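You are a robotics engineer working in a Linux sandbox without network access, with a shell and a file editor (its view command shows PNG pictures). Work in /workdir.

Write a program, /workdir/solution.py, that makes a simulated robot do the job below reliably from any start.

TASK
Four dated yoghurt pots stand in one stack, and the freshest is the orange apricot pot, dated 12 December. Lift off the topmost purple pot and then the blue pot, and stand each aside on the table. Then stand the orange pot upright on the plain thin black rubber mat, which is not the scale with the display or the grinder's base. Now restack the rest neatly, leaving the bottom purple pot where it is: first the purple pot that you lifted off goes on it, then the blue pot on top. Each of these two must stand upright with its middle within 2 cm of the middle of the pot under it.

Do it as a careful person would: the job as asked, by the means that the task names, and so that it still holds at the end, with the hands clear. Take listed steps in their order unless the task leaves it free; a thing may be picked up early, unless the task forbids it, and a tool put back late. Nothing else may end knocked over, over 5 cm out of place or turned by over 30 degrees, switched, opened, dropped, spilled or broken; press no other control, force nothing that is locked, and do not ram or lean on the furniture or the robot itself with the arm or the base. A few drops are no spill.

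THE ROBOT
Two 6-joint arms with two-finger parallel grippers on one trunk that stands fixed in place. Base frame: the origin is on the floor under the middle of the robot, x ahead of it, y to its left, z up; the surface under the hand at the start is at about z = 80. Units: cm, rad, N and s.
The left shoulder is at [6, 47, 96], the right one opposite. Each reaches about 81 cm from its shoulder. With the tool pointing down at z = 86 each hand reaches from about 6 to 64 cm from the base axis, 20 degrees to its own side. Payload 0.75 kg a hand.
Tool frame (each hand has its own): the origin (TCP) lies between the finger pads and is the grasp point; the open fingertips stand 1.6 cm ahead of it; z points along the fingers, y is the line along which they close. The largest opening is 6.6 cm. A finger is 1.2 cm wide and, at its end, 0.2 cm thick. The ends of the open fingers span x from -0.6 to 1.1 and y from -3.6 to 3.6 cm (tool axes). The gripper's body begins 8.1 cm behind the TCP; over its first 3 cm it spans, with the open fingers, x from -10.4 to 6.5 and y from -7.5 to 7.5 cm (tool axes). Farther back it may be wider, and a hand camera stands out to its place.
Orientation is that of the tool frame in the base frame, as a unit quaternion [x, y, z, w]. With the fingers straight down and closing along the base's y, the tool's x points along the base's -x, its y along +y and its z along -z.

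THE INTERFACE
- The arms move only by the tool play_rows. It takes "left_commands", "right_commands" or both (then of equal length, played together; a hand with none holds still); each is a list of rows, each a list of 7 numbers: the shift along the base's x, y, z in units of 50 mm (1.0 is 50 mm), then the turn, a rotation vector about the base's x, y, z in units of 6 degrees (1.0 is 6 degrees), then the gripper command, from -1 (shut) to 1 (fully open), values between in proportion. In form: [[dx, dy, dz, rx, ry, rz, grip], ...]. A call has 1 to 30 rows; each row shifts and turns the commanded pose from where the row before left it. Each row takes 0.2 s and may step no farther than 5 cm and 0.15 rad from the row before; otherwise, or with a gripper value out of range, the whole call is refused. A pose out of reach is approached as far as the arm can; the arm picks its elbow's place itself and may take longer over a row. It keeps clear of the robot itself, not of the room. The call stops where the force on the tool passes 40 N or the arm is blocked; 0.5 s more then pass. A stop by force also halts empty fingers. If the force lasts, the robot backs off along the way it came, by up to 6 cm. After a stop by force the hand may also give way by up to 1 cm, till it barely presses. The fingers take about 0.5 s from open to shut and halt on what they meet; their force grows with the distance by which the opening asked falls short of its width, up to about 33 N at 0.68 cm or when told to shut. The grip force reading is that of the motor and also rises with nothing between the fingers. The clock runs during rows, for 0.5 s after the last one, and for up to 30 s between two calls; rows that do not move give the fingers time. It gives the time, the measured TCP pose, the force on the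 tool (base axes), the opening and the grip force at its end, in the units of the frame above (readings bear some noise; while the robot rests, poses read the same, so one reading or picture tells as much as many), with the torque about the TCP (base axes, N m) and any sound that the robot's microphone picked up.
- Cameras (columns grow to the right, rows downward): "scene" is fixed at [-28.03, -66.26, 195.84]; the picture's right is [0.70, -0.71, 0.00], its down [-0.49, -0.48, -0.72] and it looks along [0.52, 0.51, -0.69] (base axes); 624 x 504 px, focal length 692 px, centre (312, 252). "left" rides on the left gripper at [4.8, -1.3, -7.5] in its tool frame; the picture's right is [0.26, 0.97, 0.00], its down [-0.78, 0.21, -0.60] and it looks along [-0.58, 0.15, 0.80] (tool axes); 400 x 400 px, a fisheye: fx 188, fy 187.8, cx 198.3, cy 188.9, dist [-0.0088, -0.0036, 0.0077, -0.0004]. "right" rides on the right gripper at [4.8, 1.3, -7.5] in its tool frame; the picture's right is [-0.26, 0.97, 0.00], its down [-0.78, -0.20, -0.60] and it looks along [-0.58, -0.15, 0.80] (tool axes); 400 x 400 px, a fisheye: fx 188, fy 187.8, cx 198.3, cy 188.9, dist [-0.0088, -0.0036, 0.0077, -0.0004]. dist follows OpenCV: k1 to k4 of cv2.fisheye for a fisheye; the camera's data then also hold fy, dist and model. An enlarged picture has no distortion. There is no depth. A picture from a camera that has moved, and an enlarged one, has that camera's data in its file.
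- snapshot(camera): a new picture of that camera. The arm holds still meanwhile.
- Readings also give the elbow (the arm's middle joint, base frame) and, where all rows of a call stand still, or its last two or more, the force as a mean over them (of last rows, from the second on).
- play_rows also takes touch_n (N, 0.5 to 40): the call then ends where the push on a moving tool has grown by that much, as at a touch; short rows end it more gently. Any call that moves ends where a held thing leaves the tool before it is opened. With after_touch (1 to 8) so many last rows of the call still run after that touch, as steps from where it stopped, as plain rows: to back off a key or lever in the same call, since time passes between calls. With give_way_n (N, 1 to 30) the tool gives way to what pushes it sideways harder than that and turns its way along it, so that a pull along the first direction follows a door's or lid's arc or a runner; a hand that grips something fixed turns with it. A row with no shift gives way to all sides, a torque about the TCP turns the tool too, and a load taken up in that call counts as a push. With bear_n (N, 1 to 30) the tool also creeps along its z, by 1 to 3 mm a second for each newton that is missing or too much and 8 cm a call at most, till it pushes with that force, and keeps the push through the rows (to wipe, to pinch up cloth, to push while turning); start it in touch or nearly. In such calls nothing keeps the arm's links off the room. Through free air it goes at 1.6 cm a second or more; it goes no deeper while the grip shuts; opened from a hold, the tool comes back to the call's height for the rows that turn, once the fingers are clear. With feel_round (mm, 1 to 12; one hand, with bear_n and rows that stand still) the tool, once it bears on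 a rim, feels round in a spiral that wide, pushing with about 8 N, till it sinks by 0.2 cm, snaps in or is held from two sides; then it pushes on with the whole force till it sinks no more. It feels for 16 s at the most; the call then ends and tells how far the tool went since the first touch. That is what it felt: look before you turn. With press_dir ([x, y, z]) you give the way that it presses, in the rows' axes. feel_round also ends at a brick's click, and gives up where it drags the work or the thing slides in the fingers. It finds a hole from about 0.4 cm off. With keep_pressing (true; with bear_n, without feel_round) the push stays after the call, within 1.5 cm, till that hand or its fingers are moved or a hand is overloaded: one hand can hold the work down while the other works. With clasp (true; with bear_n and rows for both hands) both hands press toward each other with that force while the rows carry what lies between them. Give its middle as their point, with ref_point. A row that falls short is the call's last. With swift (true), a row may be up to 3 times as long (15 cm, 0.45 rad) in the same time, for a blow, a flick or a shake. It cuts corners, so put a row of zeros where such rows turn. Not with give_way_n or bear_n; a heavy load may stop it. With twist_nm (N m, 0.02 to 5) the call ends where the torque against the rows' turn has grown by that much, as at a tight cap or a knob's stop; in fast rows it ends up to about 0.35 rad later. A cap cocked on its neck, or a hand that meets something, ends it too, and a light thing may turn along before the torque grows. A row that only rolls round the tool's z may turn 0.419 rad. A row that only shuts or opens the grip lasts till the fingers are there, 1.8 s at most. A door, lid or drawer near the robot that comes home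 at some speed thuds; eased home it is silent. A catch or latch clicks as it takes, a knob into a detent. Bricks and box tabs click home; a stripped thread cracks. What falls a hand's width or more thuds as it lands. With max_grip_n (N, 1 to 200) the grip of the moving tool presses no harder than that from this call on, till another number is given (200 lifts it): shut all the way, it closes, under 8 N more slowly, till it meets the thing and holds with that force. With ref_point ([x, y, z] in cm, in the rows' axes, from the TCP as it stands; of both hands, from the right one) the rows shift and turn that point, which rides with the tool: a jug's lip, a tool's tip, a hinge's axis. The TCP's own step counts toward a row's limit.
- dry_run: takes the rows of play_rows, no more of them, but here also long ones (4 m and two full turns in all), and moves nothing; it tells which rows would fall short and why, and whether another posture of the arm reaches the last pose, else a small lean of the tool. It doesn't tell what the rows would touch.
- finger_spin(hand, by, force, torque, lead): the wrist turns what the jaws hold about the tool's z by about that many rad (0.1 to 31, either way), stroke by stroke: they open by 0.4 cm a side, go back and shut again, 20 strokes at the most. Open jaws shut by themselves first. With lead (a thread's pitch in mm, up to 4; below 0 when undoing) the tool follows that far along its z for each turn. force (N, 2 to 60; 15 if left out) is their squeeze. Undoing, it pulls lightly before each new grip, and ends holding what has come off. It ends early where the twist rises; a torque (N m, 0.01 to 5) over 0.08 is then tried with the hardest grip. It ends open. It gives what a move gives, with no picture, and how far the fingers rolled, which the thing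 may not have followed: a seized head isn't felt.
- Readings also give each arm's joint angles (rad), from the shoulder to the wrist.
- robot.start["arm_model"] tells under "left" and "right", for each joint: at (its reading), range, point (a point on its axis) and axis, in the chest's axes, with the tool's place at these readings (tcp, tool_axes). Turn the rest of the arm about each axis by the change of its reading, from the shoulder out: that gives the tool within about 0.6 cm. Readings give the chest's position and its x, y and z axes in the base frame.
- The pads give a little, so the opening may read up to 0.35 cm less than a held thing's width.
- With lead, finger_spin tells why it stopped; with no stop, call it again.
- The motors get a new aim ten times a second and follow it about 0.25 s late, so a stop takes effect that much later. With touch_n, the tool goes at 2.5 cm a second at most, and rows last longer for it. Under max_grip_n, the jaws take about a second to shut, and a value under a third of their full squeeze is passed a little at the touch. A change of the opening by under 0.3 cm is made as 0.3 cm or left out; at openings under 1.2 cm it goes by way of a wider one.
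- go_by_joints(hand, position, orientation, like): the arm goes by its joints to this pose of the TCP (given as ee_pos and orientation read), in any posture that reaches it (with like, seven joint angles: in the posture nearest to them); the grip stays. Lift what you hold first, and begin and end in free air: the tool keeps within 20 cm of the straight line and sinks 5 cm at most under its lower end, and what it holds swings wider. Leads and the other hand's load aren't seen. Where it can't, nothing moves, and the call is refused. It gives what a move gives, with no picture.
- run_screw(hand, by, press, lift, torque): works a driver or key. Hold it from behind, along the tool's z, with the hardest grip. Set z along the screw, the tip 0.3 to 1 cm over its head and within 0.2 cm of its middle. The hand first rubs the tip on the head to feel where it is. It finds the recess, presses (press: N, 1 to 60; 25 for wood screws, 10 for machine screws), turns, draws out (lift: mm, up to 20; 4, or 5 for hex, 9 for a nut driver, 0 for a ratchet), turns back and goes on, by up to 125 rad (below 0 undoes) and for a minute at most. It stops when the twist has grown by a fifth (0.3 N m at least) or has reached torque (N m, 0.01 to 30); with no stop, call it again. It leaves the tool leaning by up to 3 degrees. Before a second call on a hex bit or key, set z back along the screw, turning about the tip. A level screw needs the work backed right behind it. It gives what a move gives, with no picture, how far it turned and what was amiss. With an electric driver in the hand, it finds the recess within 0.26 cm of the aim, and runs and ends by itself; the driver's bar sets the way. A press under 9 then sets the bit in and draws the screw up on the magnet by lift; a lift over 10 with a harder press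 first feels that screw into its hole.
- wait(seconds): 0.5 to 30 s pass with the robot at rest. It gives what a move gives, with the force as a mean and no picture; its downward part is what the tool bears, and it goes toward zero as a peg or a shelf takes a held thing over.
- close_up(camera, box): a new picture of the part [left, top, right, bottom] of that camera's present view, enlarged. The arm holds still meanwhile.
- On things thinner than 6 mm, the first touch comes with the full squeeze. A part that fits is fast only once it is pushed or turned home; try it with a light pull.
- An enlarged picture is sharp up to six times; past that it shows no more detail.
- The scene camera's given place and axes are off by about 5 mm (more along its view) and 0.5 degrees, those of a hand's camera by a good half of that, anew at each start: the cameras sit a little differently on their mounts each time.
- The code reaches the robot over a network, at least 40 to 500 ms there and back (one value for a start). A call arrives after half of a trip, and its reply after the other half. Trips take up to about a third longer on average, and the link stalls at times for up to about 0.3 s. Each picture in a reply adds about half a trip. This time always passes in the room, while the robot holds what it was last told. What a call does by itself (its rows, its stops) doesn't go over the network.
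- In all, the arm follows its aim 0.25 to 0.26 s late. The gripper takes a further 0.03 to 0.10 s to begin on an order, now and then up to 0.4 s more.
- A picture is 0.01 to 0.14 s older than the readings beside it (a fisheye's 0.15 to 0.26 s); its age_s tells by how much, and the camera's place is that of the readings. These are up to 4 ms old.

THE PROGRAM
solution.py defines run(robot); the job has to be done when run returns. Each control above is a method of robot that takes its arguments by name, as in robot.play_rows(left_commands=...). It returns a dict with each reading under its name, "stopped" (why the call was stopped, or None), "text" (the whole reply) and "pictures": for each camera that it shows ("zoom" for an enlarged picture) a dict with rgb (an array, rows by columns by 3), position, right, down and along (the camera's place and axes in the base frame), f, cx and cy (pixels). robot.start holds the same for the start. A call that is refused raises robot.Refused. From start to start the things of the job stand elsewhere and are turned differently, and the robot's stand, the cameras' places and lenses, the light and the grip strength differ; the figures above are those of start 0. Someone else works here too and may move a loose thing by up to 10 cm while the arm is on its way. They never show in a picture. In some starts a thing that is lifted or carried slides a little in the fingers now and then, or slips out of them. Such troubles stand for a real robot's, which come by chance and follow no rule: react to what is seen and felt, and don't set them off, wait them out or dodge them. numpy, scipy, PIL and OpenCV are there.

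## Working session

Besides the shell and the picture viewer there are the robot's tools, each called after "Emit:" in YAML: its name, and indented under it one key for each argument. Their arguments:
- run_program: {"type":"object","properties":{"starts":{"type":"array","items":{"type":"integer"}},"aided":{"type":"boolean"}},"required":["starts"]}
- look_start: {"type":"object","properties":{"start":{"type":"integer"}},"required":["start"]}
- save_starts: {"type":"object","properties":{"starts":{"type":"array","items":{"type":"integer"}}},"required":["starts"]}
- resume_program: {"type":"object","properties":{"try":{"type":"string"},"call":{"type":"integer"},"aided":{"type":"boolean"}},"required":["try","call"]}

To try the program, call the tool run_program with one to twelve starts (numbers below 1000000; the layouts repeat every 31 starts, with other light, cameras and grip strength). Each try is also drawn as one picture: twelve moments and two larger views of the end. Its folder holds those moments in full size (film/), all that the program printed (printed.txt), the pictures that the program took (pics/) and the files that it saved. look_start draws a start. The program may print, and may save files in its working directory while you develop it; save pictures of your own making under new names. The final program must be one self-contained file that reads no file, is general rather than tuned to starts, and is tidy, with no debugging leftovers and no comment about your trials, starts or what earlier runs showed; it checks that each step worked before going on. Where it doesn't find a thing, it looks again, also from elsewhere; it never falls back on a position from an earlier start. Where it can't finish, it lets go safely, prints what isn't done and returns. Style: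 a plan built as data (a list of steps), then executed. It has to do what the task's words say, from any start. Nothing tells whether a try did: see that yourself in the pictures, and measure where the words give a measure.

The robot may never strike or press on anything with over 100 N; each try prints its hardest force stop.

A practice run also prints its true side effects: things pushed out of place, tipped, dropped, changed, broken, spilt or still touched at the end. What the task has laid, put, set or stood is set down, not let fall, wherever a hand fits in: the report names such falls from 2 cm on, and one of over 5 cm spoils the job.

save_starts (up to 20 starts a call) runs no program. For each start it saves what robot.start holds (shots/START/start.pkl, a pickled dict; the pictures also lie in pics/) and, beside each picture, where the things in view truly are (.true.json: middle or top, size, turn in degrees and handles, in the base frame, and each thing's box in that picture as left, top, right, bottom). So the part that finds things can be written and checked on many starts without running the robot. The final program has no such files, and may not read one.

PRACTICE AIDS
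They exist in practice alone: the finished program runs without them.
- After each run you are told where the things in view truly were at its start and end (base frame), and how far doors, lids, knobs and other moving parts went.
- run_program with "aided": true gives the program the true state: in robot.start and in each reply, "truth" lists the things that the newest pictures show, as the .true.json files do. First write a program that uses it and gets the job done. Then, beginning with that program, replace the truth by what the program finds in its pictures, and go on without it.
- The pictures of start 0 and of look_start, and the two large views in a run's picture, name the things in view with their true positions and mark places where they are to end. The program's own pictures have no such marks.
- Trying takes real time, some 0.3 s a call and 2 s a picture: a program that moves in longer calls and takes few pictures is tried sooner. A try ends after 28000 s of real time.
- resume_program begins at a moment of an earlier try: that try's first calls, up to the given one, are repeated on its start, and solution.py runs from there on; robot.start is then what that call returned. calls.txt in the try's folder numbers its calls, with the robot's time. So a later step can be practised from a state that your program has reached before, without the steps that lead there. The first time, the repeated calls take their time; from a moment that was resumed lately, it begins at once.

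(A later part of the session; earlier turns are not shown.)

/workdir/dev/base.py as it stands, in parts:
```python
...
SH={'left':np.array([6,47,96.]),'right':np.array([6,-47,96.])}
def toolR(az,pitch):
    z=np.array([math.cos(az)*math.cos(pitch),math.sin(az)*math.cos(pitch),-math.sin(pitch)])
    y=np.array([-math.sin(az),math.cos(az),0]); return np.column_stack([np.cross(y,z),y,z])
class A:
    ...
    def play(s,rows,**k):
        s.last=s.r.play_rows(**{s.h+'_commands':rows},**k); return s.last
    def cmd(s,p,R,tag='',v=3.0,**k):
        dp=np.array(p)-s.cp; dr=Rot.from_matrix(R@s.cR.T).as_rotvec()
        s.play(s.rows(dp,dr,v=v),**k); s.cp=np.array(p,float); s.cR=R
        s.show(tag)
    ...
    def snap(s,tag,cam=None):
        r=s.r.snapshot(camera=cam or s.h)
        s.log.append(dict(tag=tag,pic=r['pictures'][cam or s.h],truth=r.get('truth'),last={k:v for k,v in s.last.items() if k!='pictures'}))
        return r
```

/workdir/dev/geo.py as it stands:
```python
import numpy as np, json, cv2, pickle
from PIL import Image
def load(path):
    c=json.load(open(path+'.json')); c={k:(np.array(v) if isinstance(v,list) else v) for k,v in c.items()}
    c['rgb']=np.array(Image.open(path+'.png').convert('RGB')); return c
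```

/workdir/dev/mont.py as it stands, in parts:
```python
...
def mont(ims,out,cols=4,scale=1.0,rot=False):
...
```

View /tmp/a.png

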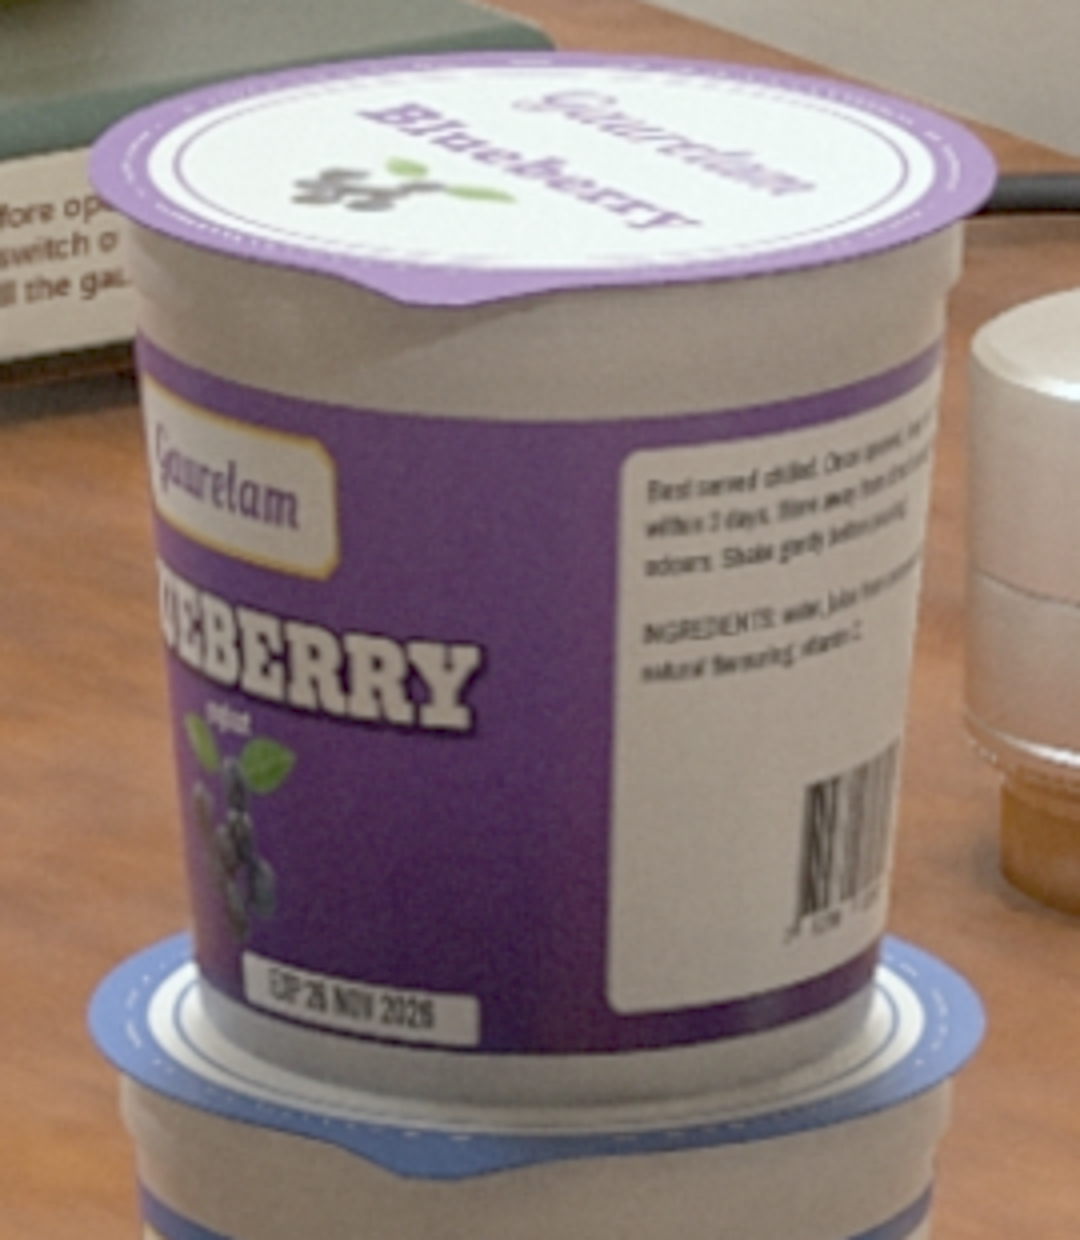

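View /tmp/b.png

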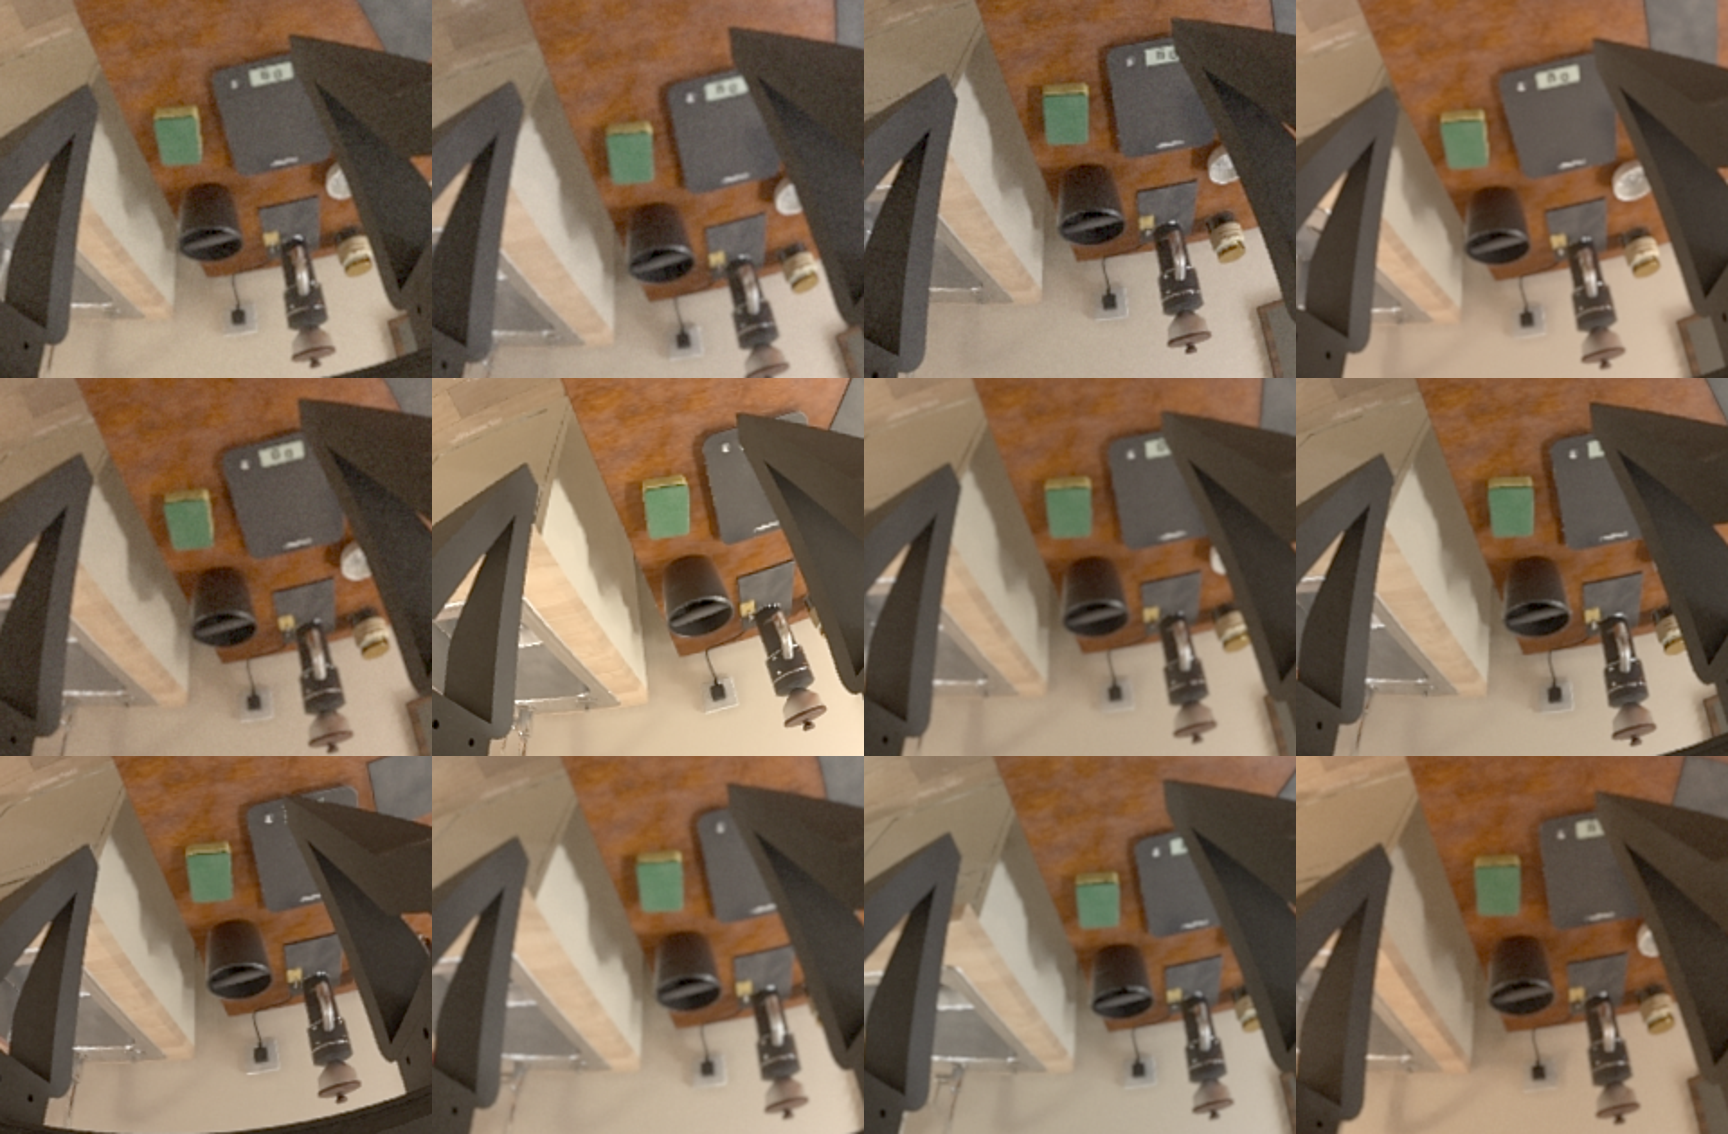

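```bash
cd /workdir; cat dev/base.py > solution.py; cat >> solution.py <<'E'
def run(robot):
    log=[]
    for h in ['right','left']:
        a=A(robot,h); a.log=log
        a.show=lambda t='':None
        s=1 if h=='right' else -1
        az=s*0.75; R=toolR(az,math.radians(15))
        a.cmd(SH[h]+[40*math.cos(az),40*math.sin(az),22],R)
        for g in (1,0.5,0,-0.5,-1):
            a.grip=g; a.play([[0,0,0,0,0,0,g]]*4)
            a.snap('gap')
            if g in(1,0):
                r=robot.close_up(camera=h,box=[110,110,290,290]); log.append(dict(tag='zoom',pic=r['pictures']['zoom'],last=log[-1]['last']))
                print({k:v for k,v in r['pictures']['zoom'].items() if k!='rgb'})
            print(a.last[h+'_finger_gap'])
    pickle.dump(log,open('log.pkl','wb'))
E
```

```text
(no output)
```

Emit:
run_program:
  starts: [3]

```text
start 3: the program ran to its end; ended at 33 s after 26 calls; force stops 0; side effects: none; picture: runs/005_start3/film.png
truly, at the start (base frame, cm): yoghurt pot middle [44.0, 0.0, 103.5], turned -90.0 degrees; yoghurt pot middle [44.0, 0.0, 96.8], turned -90.0 degrees; yoghurt pot middle [44.0, 0.0, 90.1], turned -90.0 degrees; tamping mat middle [46.1, -19.7, 80.3], turned 5.0 degrees; yoghurt pot middle [44.0, 0.0, 83.4], turned -90.0 degrees; kitchen scale tare button middle [49.4, -46.5, 81.9], slid to -0.0 (shut 0.0, open 0.2); basket box lid middle [59.0, 41.1, 86.4], turned to -0.0 degrees (shut 0.0, open 150.0); espresso cup middle [52.5, 66.0, 82.8], turned 180.0 degrees; basket box middle [59.4, 41.4, 83.2], turned 132.0 degrees; sponge middle [57.0, -57.0, 81.6]; kitchen scale middle [58.0, -41.0, 80.9], turned -90.0 degrees
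truly, at the end (base frame, cm): yoghurt pot middle [44.0, 0.0, 103.5], turned -90.0 degrees; yoghurt pot middle [44.0, 0.0, 96.8], turned -90.0 degrees; yoghurt pot middle [44.0, 0.0, 90.1], turned -90.0 degrees; tamping mat middle [46.1, -19.7, 80.3], turned 5.0 degrees; yoghurt pot middle [44.0, 0.0, 83.4], turned -90.0 degrees
truly, parts that move: kitchen scale tare button slides from 0 (shut) to 2 (open) mm: -0 at the start, -0 to -0 on the way, -0 at the end; basket box lid turns from 0 (shut) to 150 (open) degrees: -0 at the start, -0 to -0 on the way, -0 at the end
{'position': array([ 28.12, -24.79, 115.42]), 'right': array([-0.6135,  0.7498,  0.2478]), 'down': array([-0.1363, -0.4096,  0.902 ]), 'along': array([0.7779, 0.5196, 0.3536]), 'f': 340.7, 'cx': 195.2, 'cy': 170.7, 'age_s': 0.196}
6.6
5.0
{'position': array([ 28.12, -24.77, 115.33]), 'right': array([-0.615 ,  0.7484,  0.2484]), 'down': array([-0.1339, -0.4096,  0.9024]), 'along': array([0.7771, 0.5218, 0.3521]), 'f': 340.7, 'cx': 195.2, 'cy': 170.7, 'age_s': 0.189}
3.3
1.7
0.0
{'position': array([ 27.99,  24.61, 115.34]), 'right': array([ 0.6117,  0.7502, -0.251 ]), 'down': array([-0.1372,  0.4131,  0.9003]), 'along': array([ 0.7791, -0.5163,  0.3556]), 'f': 340.7, 'cx': 195.2, 'cy': 170.7, 'age_s': 0.211}
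6.6
5.0
{'position': array([ 28.02,  24.66, 115.22]), 'right': array([ 0.6117,  0.7513, -0.2478]), 'down': array([-0.1374,  0.4093,  0.9019]), 'along': array([ 0.7791, -0.5177,  0.3536]), 'f': 340.7, 'cx': 195.2, 'cy': 170.7, 'age_s': 0.227}
3.3
1.7
0.0
```

```bash
cd /workdir; python3 - <<'E'
import sys; sys.path.insert(0,'/workdir/dev')
from geo import *; from mont import *
L=pickle.load(open('runs/005_start3/log.pkl','rb'))
g=lambda a:(255*(a/255)**.55).astype(np.uint8)
print([l['tag'] for l in L])
ims=[]
for i in (0,3):
    im=cv2.resize(g(L[i]['pic']['rgb'])[120:340,70:350],None,fx=3,fy=3,interpolation=cv2.INTER_CUBIC)
    for u in range(80,350,20): cv2.line(im,(int((u-70+.5)*3),0),(int((u-70+.5)*3),8),(0,255,0)); cv2.putText(im,str(u),(int((u-70)*3-12),20),0,.4,(0,255,0))
    for v in range(140,340,20): cv2.line(im,(0,int((v-120+.5)*3)),(8,int((v-120+.5)*3)),(0,255,0)); cv2.putText(im,str(v),(10,int((v-120)*3+5)),0,.4,(0,255,0))
    ims.append(im)
mont(ims,'/tmp/a.png',2,1)
E
```

```text
['gap', 'zoom', 'gap', 'gap', 'zoom', 'gap', 'gap', 'gap', 'zoom', 'gap', 'gap', 'zoom', 'gap', 'gap']
```

View /tmp/a.png

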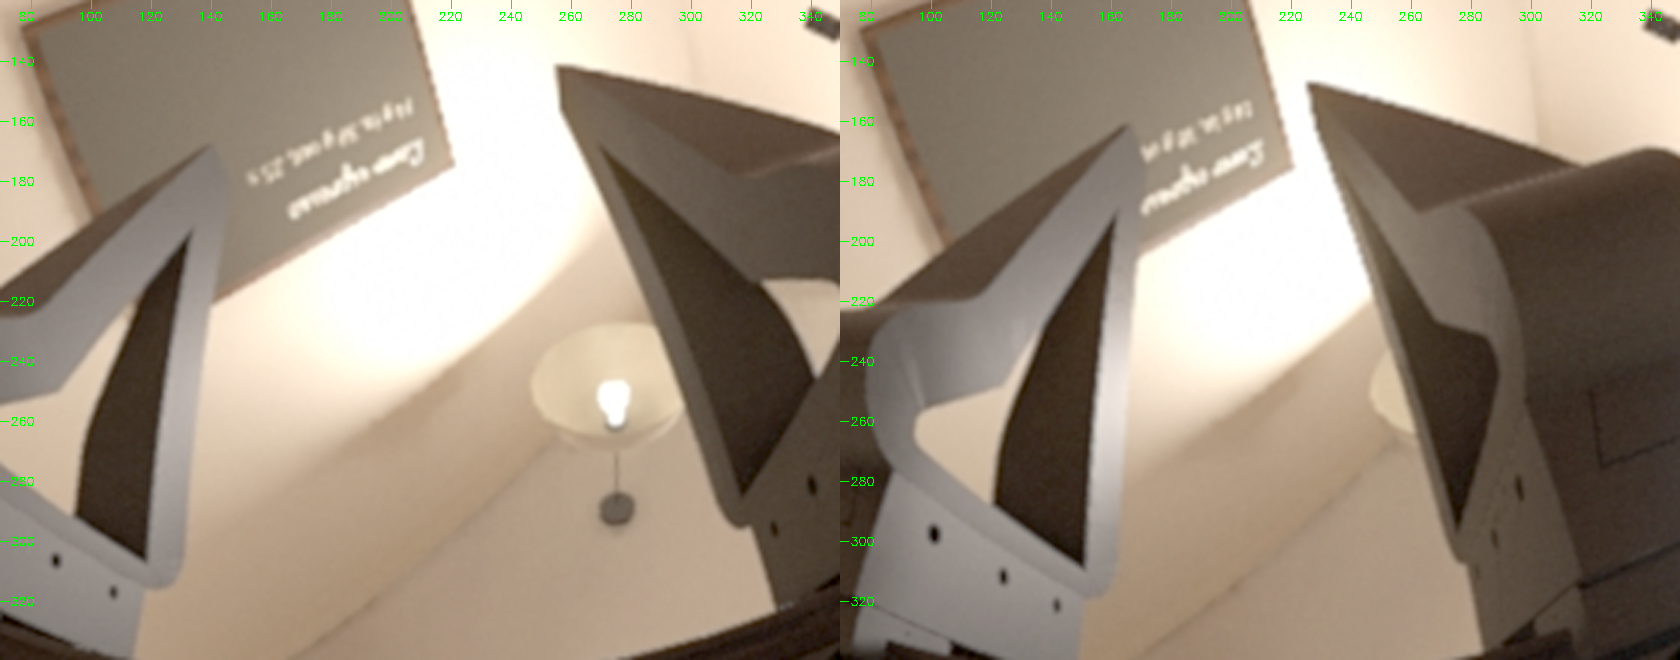

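```bash
cd /workdir; cat > dev/fingerfit.py <<'E'
import sys; sys.path.insert(0,'/workdir/dev')
from geo import *; from mont import *
from scipy.spatial.transform import Rotation as Rot
from scipy.optimize import least_squares
from scipy.ndimage import map_coordinates
C0={'right':np.array([4.81,1.27,-7.43]),'left':np.array([4.81,-1.27,-7.43])}
AX={'right':np.array([[-.256,.9667,0],[-.7755,-.2053,-.597],[-.577,-.1527,.8023]]),'left':np.array([[.256,.9667,0],[-.7755,.2053,-.597],[-.577,.1527,.8023]])}
K=[-0.0088,-0.0036,0.0077,-0.0004]
def proj(P,h,off):
    d=(P-C0[h]-off[:3])@(AX[h]@Rot.from_rotvec(off[3:]).as_matrix().T).T
    r=np.hypot(d[...,0],d[...,1]); t=np.arctan2(r,d[...,2]); t=t*(1+K[0]*t**2+K[1]*t**4+K[2]*t**6+K[3]*t**8)
    return np.stack([198.3+188*t*d[...,0]/r,188.9+187.8*t*d[...,1]/r],-1)
obs={ (6.6,1):[(349,165),(255,141.5),(256.3,155),(312,290)], (6.6,-1):[(70,216),(140,168),(147,181),(130,309)],
      (3.3,1):[None,(225.5,147),None,(274,303)], (3.3,-1):[None,(166,160.5),(171,175),(162,314)]}
def pts(S,gap,s):
    P=S.reshape(-1,3).copy(); P[:,1]=(P[:,1]+gap/2)*s; return P
def res(x):
    S=x[:12]; off=np.r_[x[12:15],0,0,0]; r=[]
    for (g,s),o in obs.items():
        uv=proj(pts(S,g,s),'right',off)
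        for a,b in zip(uv,o):
            if b is not None: r+=list(a-b)
    return np.r_[r,off[:3]/.3]
x=least_squares(res,np.r_[1,2,-2,.6,0,1.6,-.6,0,1.6,-1,0,-5,0,0,0]).x
print(x[:12].reshape(4,3).round(2),x[12:].round(2),np.abs(res(x)).max())
S0=x[:12].copy()
# automatic refinement on many pictures
data=[]
L=pickle.load(open('runs/005_start3/log.pkl','rb'))
for i,l in enumerate(L):
    h='right' if i<7 else 'left'
    if l['tag']=='gap' and l['last'][h+'_finger_gap']>3: data.append((h,3,l['last'][h+'_finger_gap'],l['pic']['rgb']))
for s in range(40):
    d=pickle.load(open(f'shots/{s}/start.pkl','rb'))
    for h in ('left','right'): data.append((h,s,6.6,d['pictures'][h]['rgb']))
def samples(S,gap):
    A=[];T=[]
    for s in (1,-1):
        P=pts(S,gap,s)
        for a,b,n in ((0,1,16),(1,2,3),(2,3,28)):
            f=(np.arange(n)+.5)/n; A.append(P[a]+f[:,None]*(P[b]-P[a])); T.append(np.tile((P[b]-P[a])/np.linalg.norm(P[b]-P[a]),(n,1)))
    return np.vstack(A),np.vstack(T)
def feat(rgb):
    g=cv2.GaussianBlur(np.log(rgb.astype(np.float32)+12),(0,0),.8); return g
offs={}
from itertools import product
grid=np.array(list(product(*[np.arange(-.8,.81,.1)]*3)))
F=[feat(d[3]) for d in data]
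for (h,s,gap,rgb),g in zip(data,F):
    if (h,s) in offs: continue
    A,T=samples(S0,gap); uv=proj(A[None]-grid[:,None],h,np.zeros(6)); t=proj(A+.01*T,h,np.zeros(6))-proj(A,h,np.zeros(6)); n=np.c_[t[:,1],-t[:,0]]; n/=np.linalg.norm(n,axis=1)[:,None]
    gy,gx=np.gradient(g,axis=(0,1)); iu=np.clip(uv.round().astype(int),0,399)
    e=np.linalg.norm(gx[iu[...,1],iu[...,0]]*n[:,:1]+gy[iu[...,1],iu[...,0]]*n[:,1:],axis=-1)
    sc=(e/(e+.1)).mean(1); offs[h,s]=np.r_[grid[sc.argmax()],0,0,0]
keys=list(offs); S=S0
for it in range(4):
    M=[]
    for (h,s,gap,rgb),g in zip(data,F):
        A,T=samples(S,gap); uv=proj(A,h,offs[h,s]); t=proj(A+.01*T,h,offs[h,s])-uv; n=np.c_[t[:,1],-t[:,0]]; n/=np.linalg.norm(n,axis=1)[:,None]
        k=np.arange(-3,3.1,.25); q=uv[:,None]+k[:,None]*n[:,None]
        prof=np.stack([map_coordinates(np.exp(g[...,c]),[q[...,1],q[...,0]],order=3) for c in range(3)],-1)
        e=np.linalg.norm(np.gradient(prof,axis=1),axis=-1)*4; j=e.argmax(1); w=(e.max(1)>8)*(j>0)*(j<len(k)-1)
        M.append((uv+k[j][:,None]*n,n,w))
    def res(x):
        S=x[:12]; O=x[12:].reshape(-1,6); r=[]
        for (h,s,gap,rgb),(p,n,w) in zip(data,M):
            r.append(((proj(samples(S,gap)[0],h,O[keys.index((h,s))])-p)*n).sum(1)*w)
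        return np.r_[np.concatenate(r),(O[:,:3]/.28*.6).ravel(),(O[:,3:]/.005*.6).ravel(),(S-S0)*.5]
    from scipy.sparse import lil_matrix
    m=len(M[0][2]); J=lil_matrix((m*len(data)+6*len(keys)+12,12+6*len(keys))); J[:,:12]=1
    for i,d in enumerate(data): j=keys.index((d[0],d[1])); J[i*m:(i+1)*m,12+6*j:18+6*j]=1
    for j in range(len(keys)):
        for c in range(3): J[m*len(data)+3*j+c,12+6*j+c]=1; J[m*len(data)+3*len(keys)+3*j+c,15+6*j+c]=1
    r=least_squares(res,np.r_[S,np.concatenate([offs[k] for k in keys])],loss='soft_l1',f_scale=.5,jac_sparsity=J,max_nfev=25,x_scale='jac'); S=r.x[:12]; O=r.x[12:].reshape(-1,6)
    offs=dict(zip(keys,O)); print(S.reshape(4,3).round(2).tolist(),np.median(np.abs(r.fun[r.fun!=0])).round(2),O.mean(0).round(3),O.std(0).round(3),np.abs(O).max(0).round(2))
print(offs['right',3],offs['left',3])
pickle.dump(offs,open('dev/offs.pkl','wb'))
E
time python3 dev/fingerfit.py
```

```text
[[ 0.49  3.56 -1.77]
 [ 0.52  0.03  1.77]
 [-0.46  0.06  1.88]
 [-2.85  0.7  -5.23]] [-0.    0.05  0.  ] 3.859487392269358
[[1.76, 3.19, -3.9], [0.82, 0.08, 1.84], [-0.15, 0.02, 1.69], [-2.68, 0.7, -5.57]] 0.12 [ 0.001 -0.     0.    -0.002 -0.    -0.001] [0.255 0.171 0.32  0.003 0.002 0.004] [0.62 0.48 1.17 0.01 0.01 0.02]
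[[1.94, 2.22, -3.42], [0.83, 0.08, 1.83], [-0.17, 0.02, 1.7], [-2.67, 0.69, -5.6]] 0.13 [ 0.003  0.    -0.    -0.002  0.    -0.001] [0.251 0.173 0.319 0.003 0.003 0.004] [0.6  0.49 1.12 0.01 0.01 0.03]
[[2.1, 2.67, -4.34], [0.83, 0.08, 1.82], [-0.17, 0.02, 1.69], [-2.67, 0.69, -5.59]] 0.09 [ 0.001  0.001  0.001 -0.002  0.    -0.001] [0.25  0.173 0.32  0.003 0.003 0.005] [0.6  0.53 1.17 0.01 0.01 0.03]
[[2.11, 2.63, -4.34], [0.83, 0.08, 1.82], [-0.17, 0.02, 1.69], [-2.65, 0.69, -5.56]] 0.11 [ 0.001  0.001 -0.    -0.002  0.    -0.001] [0.248 0.175 0.32  0.003 0.003 0.004] [0.59 0.51 1.14 0.01 0.01 0.03]
[-0.25543755  0.50985048  1.1351656   0.01039891  0.0120496   0.02750659] [-0.30619358  0.18586946  0.11222424 -0.00762569  0.00482876 -0.00391285]
real	0m18.973s
user	0m18.585s
sys	0m0.437s
```

```bash
cd /workdir; sed -i "s/l\['last'\]\[h+'_finger_gap'\]>3/l['last'][h+'_finger_gap']>6/" dev/fingerfit.py; cat >> dev/fingerfit.py <<'E'
ims=[]
for i in (0,1,4,9,30,41):
    h,s,gap,rgb=data[i]
    im=cv2.resize((255*(rgb/255)**.55).astype(np.uint8)[120:340,50:350],None,fx=2,fy=2,interpolation=cv2.INTER_CUBIC)
    for u,v in proj(samples(S,gap)[0],h,offs[h,s]): cv2.circle(im,(int((u-50+.5)*2),int((v-120+.5)*2)),1,(0,255,0),-1)
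    ims.append(im)
mont(ims,'/tmp/a.png',3,1)
E
python3 dev/fingerfit.py | tail -2
```

```text
[[2.24, 1.94, -4.14], [1.11, -0.16, 1.18], [0.17, -0.2, 1.08], [-2.09, 0.39, -5.59]] 0.08 [ 0.001  0.002  0.002 -0.001  0.    -0.   ] [0.23  0.183 0.304 0.003 0.003 0.006] [0.55 0.5  1.14 0.02 0.01 0.04]
[-0.22498058  0.49607558  1.14009968  0.0153626   0.00297552  0.03681819] [-0.27655663  0.26222742  0.12575454 -0.00708185  0.00333199 -0.00425651]
```

View /tmp/a.png

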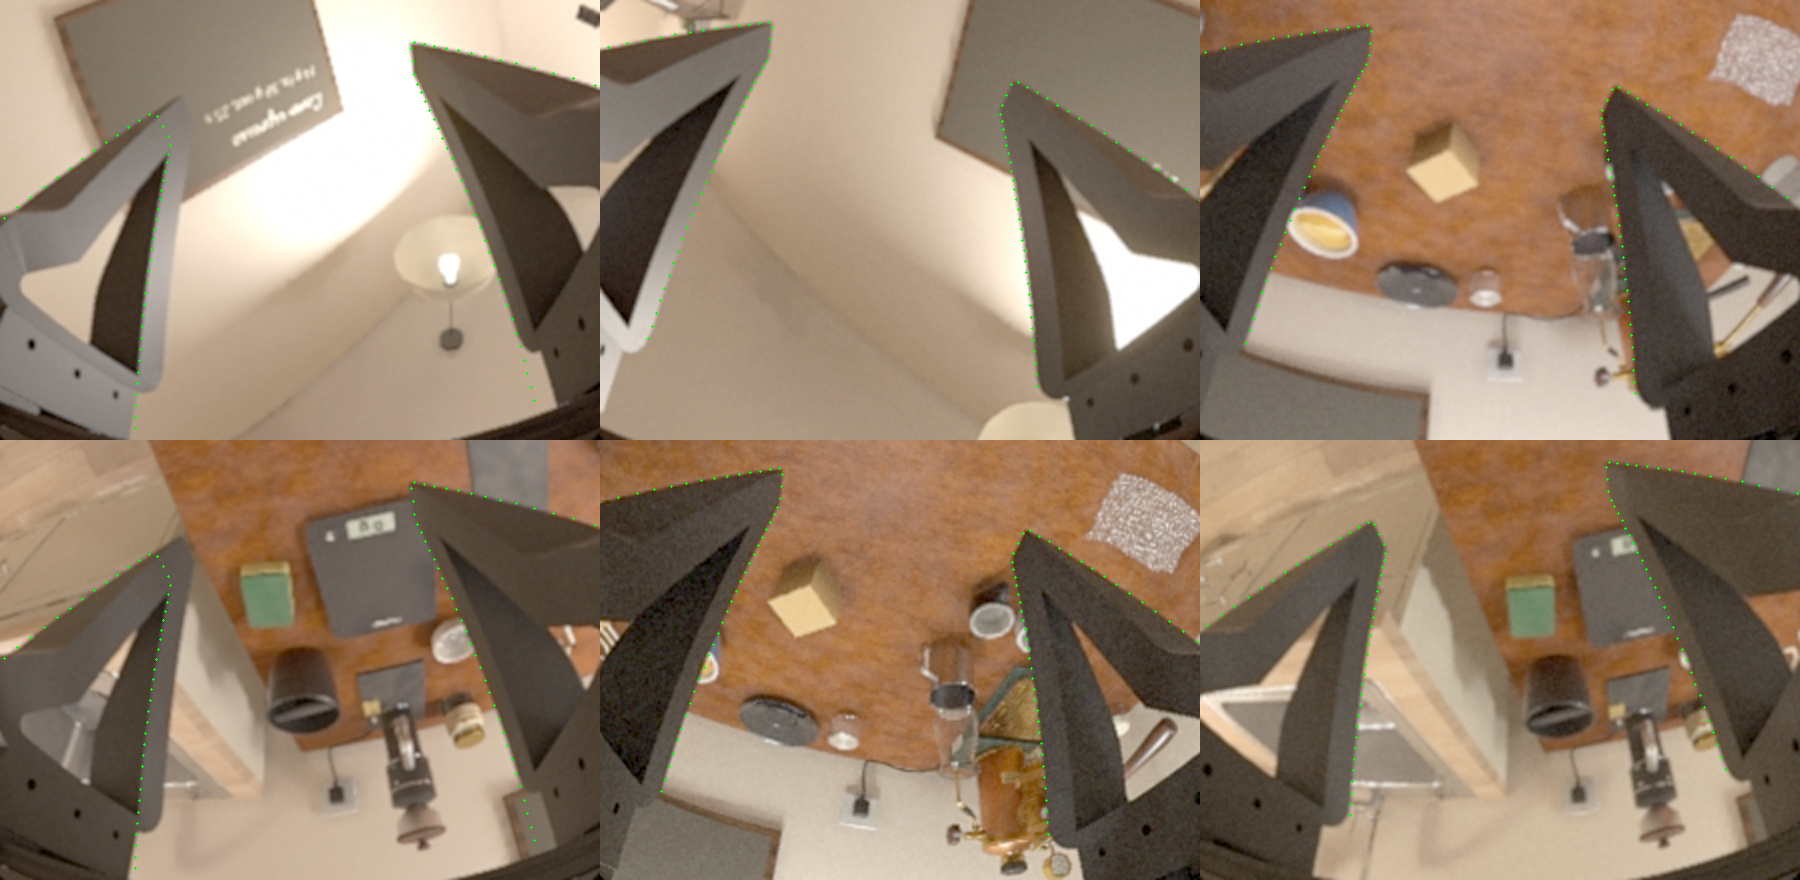

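```bash
cd /workdir; python3 - <<'E'
s=open('dev/fingerfit.py').read()
s=s.replace("l['last'][h+'_finger_gap']>6","l['last'][h+'_finger_gap']>4")
s=s.replace("S0=x[:12].copy()","S0=np.array([[2.11, 2.63, -4.34], [0.83, 0.08, 1.82], [-0.17, 0.02, 1.69], [-2.65, 0.69, -5.56]]).ravel()")
s=s.replace("T.append(np.tile((P[b]-P[a])","T.append(np.tile(s*(P[b]-P[a])")
s=s.replace("for (h,s,gap,rgb),g in zip(data,F):\n    if (h,s) in offs","for (h,s,gap,rgb),g in list(zip(data,F))[::-1]:\n    if (h,s) in offs")
s=s.replace("sc=(e/(e+.1)).mean(1);","d=(gx[iu[...,1],iu[...,0]]*n[:,:1]+gy[iu[...,1],iu[...,0]]*n[:,1:])[...,0]; sc=(d/(abs(d)+.06)).mean(1); sc*=POL;")
s=s.replace("offs={}\n","offs={}; POL=int(sys.argv[1])\n")
s=s.replace("e=np.linalg.norm(np.gradient(prof,axis=1),axis=-1)*4;","e=POL*np.gradient(prof,axis=1)[...,0]*6;")
s=s.replace("for i in (0,1,4,9,30,41)","for i in (0,1,3,11,32,43)")
open('dev/fingerfit.py','w').write(s)
E
python3 dev/fingerfit.py 1 | tail -2;  cp /tmp/a.png /tmp/b.png; python3 dev/fingerfit.py -1 | tail -2
```

```text
[[4.19, 2.24, -8.69], [2.35, -0.93, -0.73], [1.88, -1.1, -1.2], [-1.3, -0.12, -10.98]] 0.42 [0.137 0.026 0.041 0.001 0.    0.002] [0.433 0.526 0.356 0.007 0.005 0.006] [1.17 1.04 1.05 0.02 0.03 0.02]
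[-0.15455713  0.18475995 -0.00147925 -0.00397227  0.00070414  0.0098108 ] [-0.25358566 -0.16041604  0.43112014  0.00157263  0.00989941  0.00116969]
[[2.13, 2.58, -4.36], [0.83, 0.07, 1.82], [-0.17, 0.02, 1.71], [-2.73, 0.71, -5.75]] 0.04 [ 0.004 -0.005 -0.008 -0.002 -0.    -0.001] [0.25  0.165 0.294 0.003 0.003 0.004] [0.59 0.4  0.76 0.01 0.01 0.01]
[ 0.34687287  0.07166051 -0.19652647  0.00141586  0.00112321 -0.00364271] [-0.30845036  0.18466172  0.12725819 -0.00764504  0.00471098 -0.004212  ]
```

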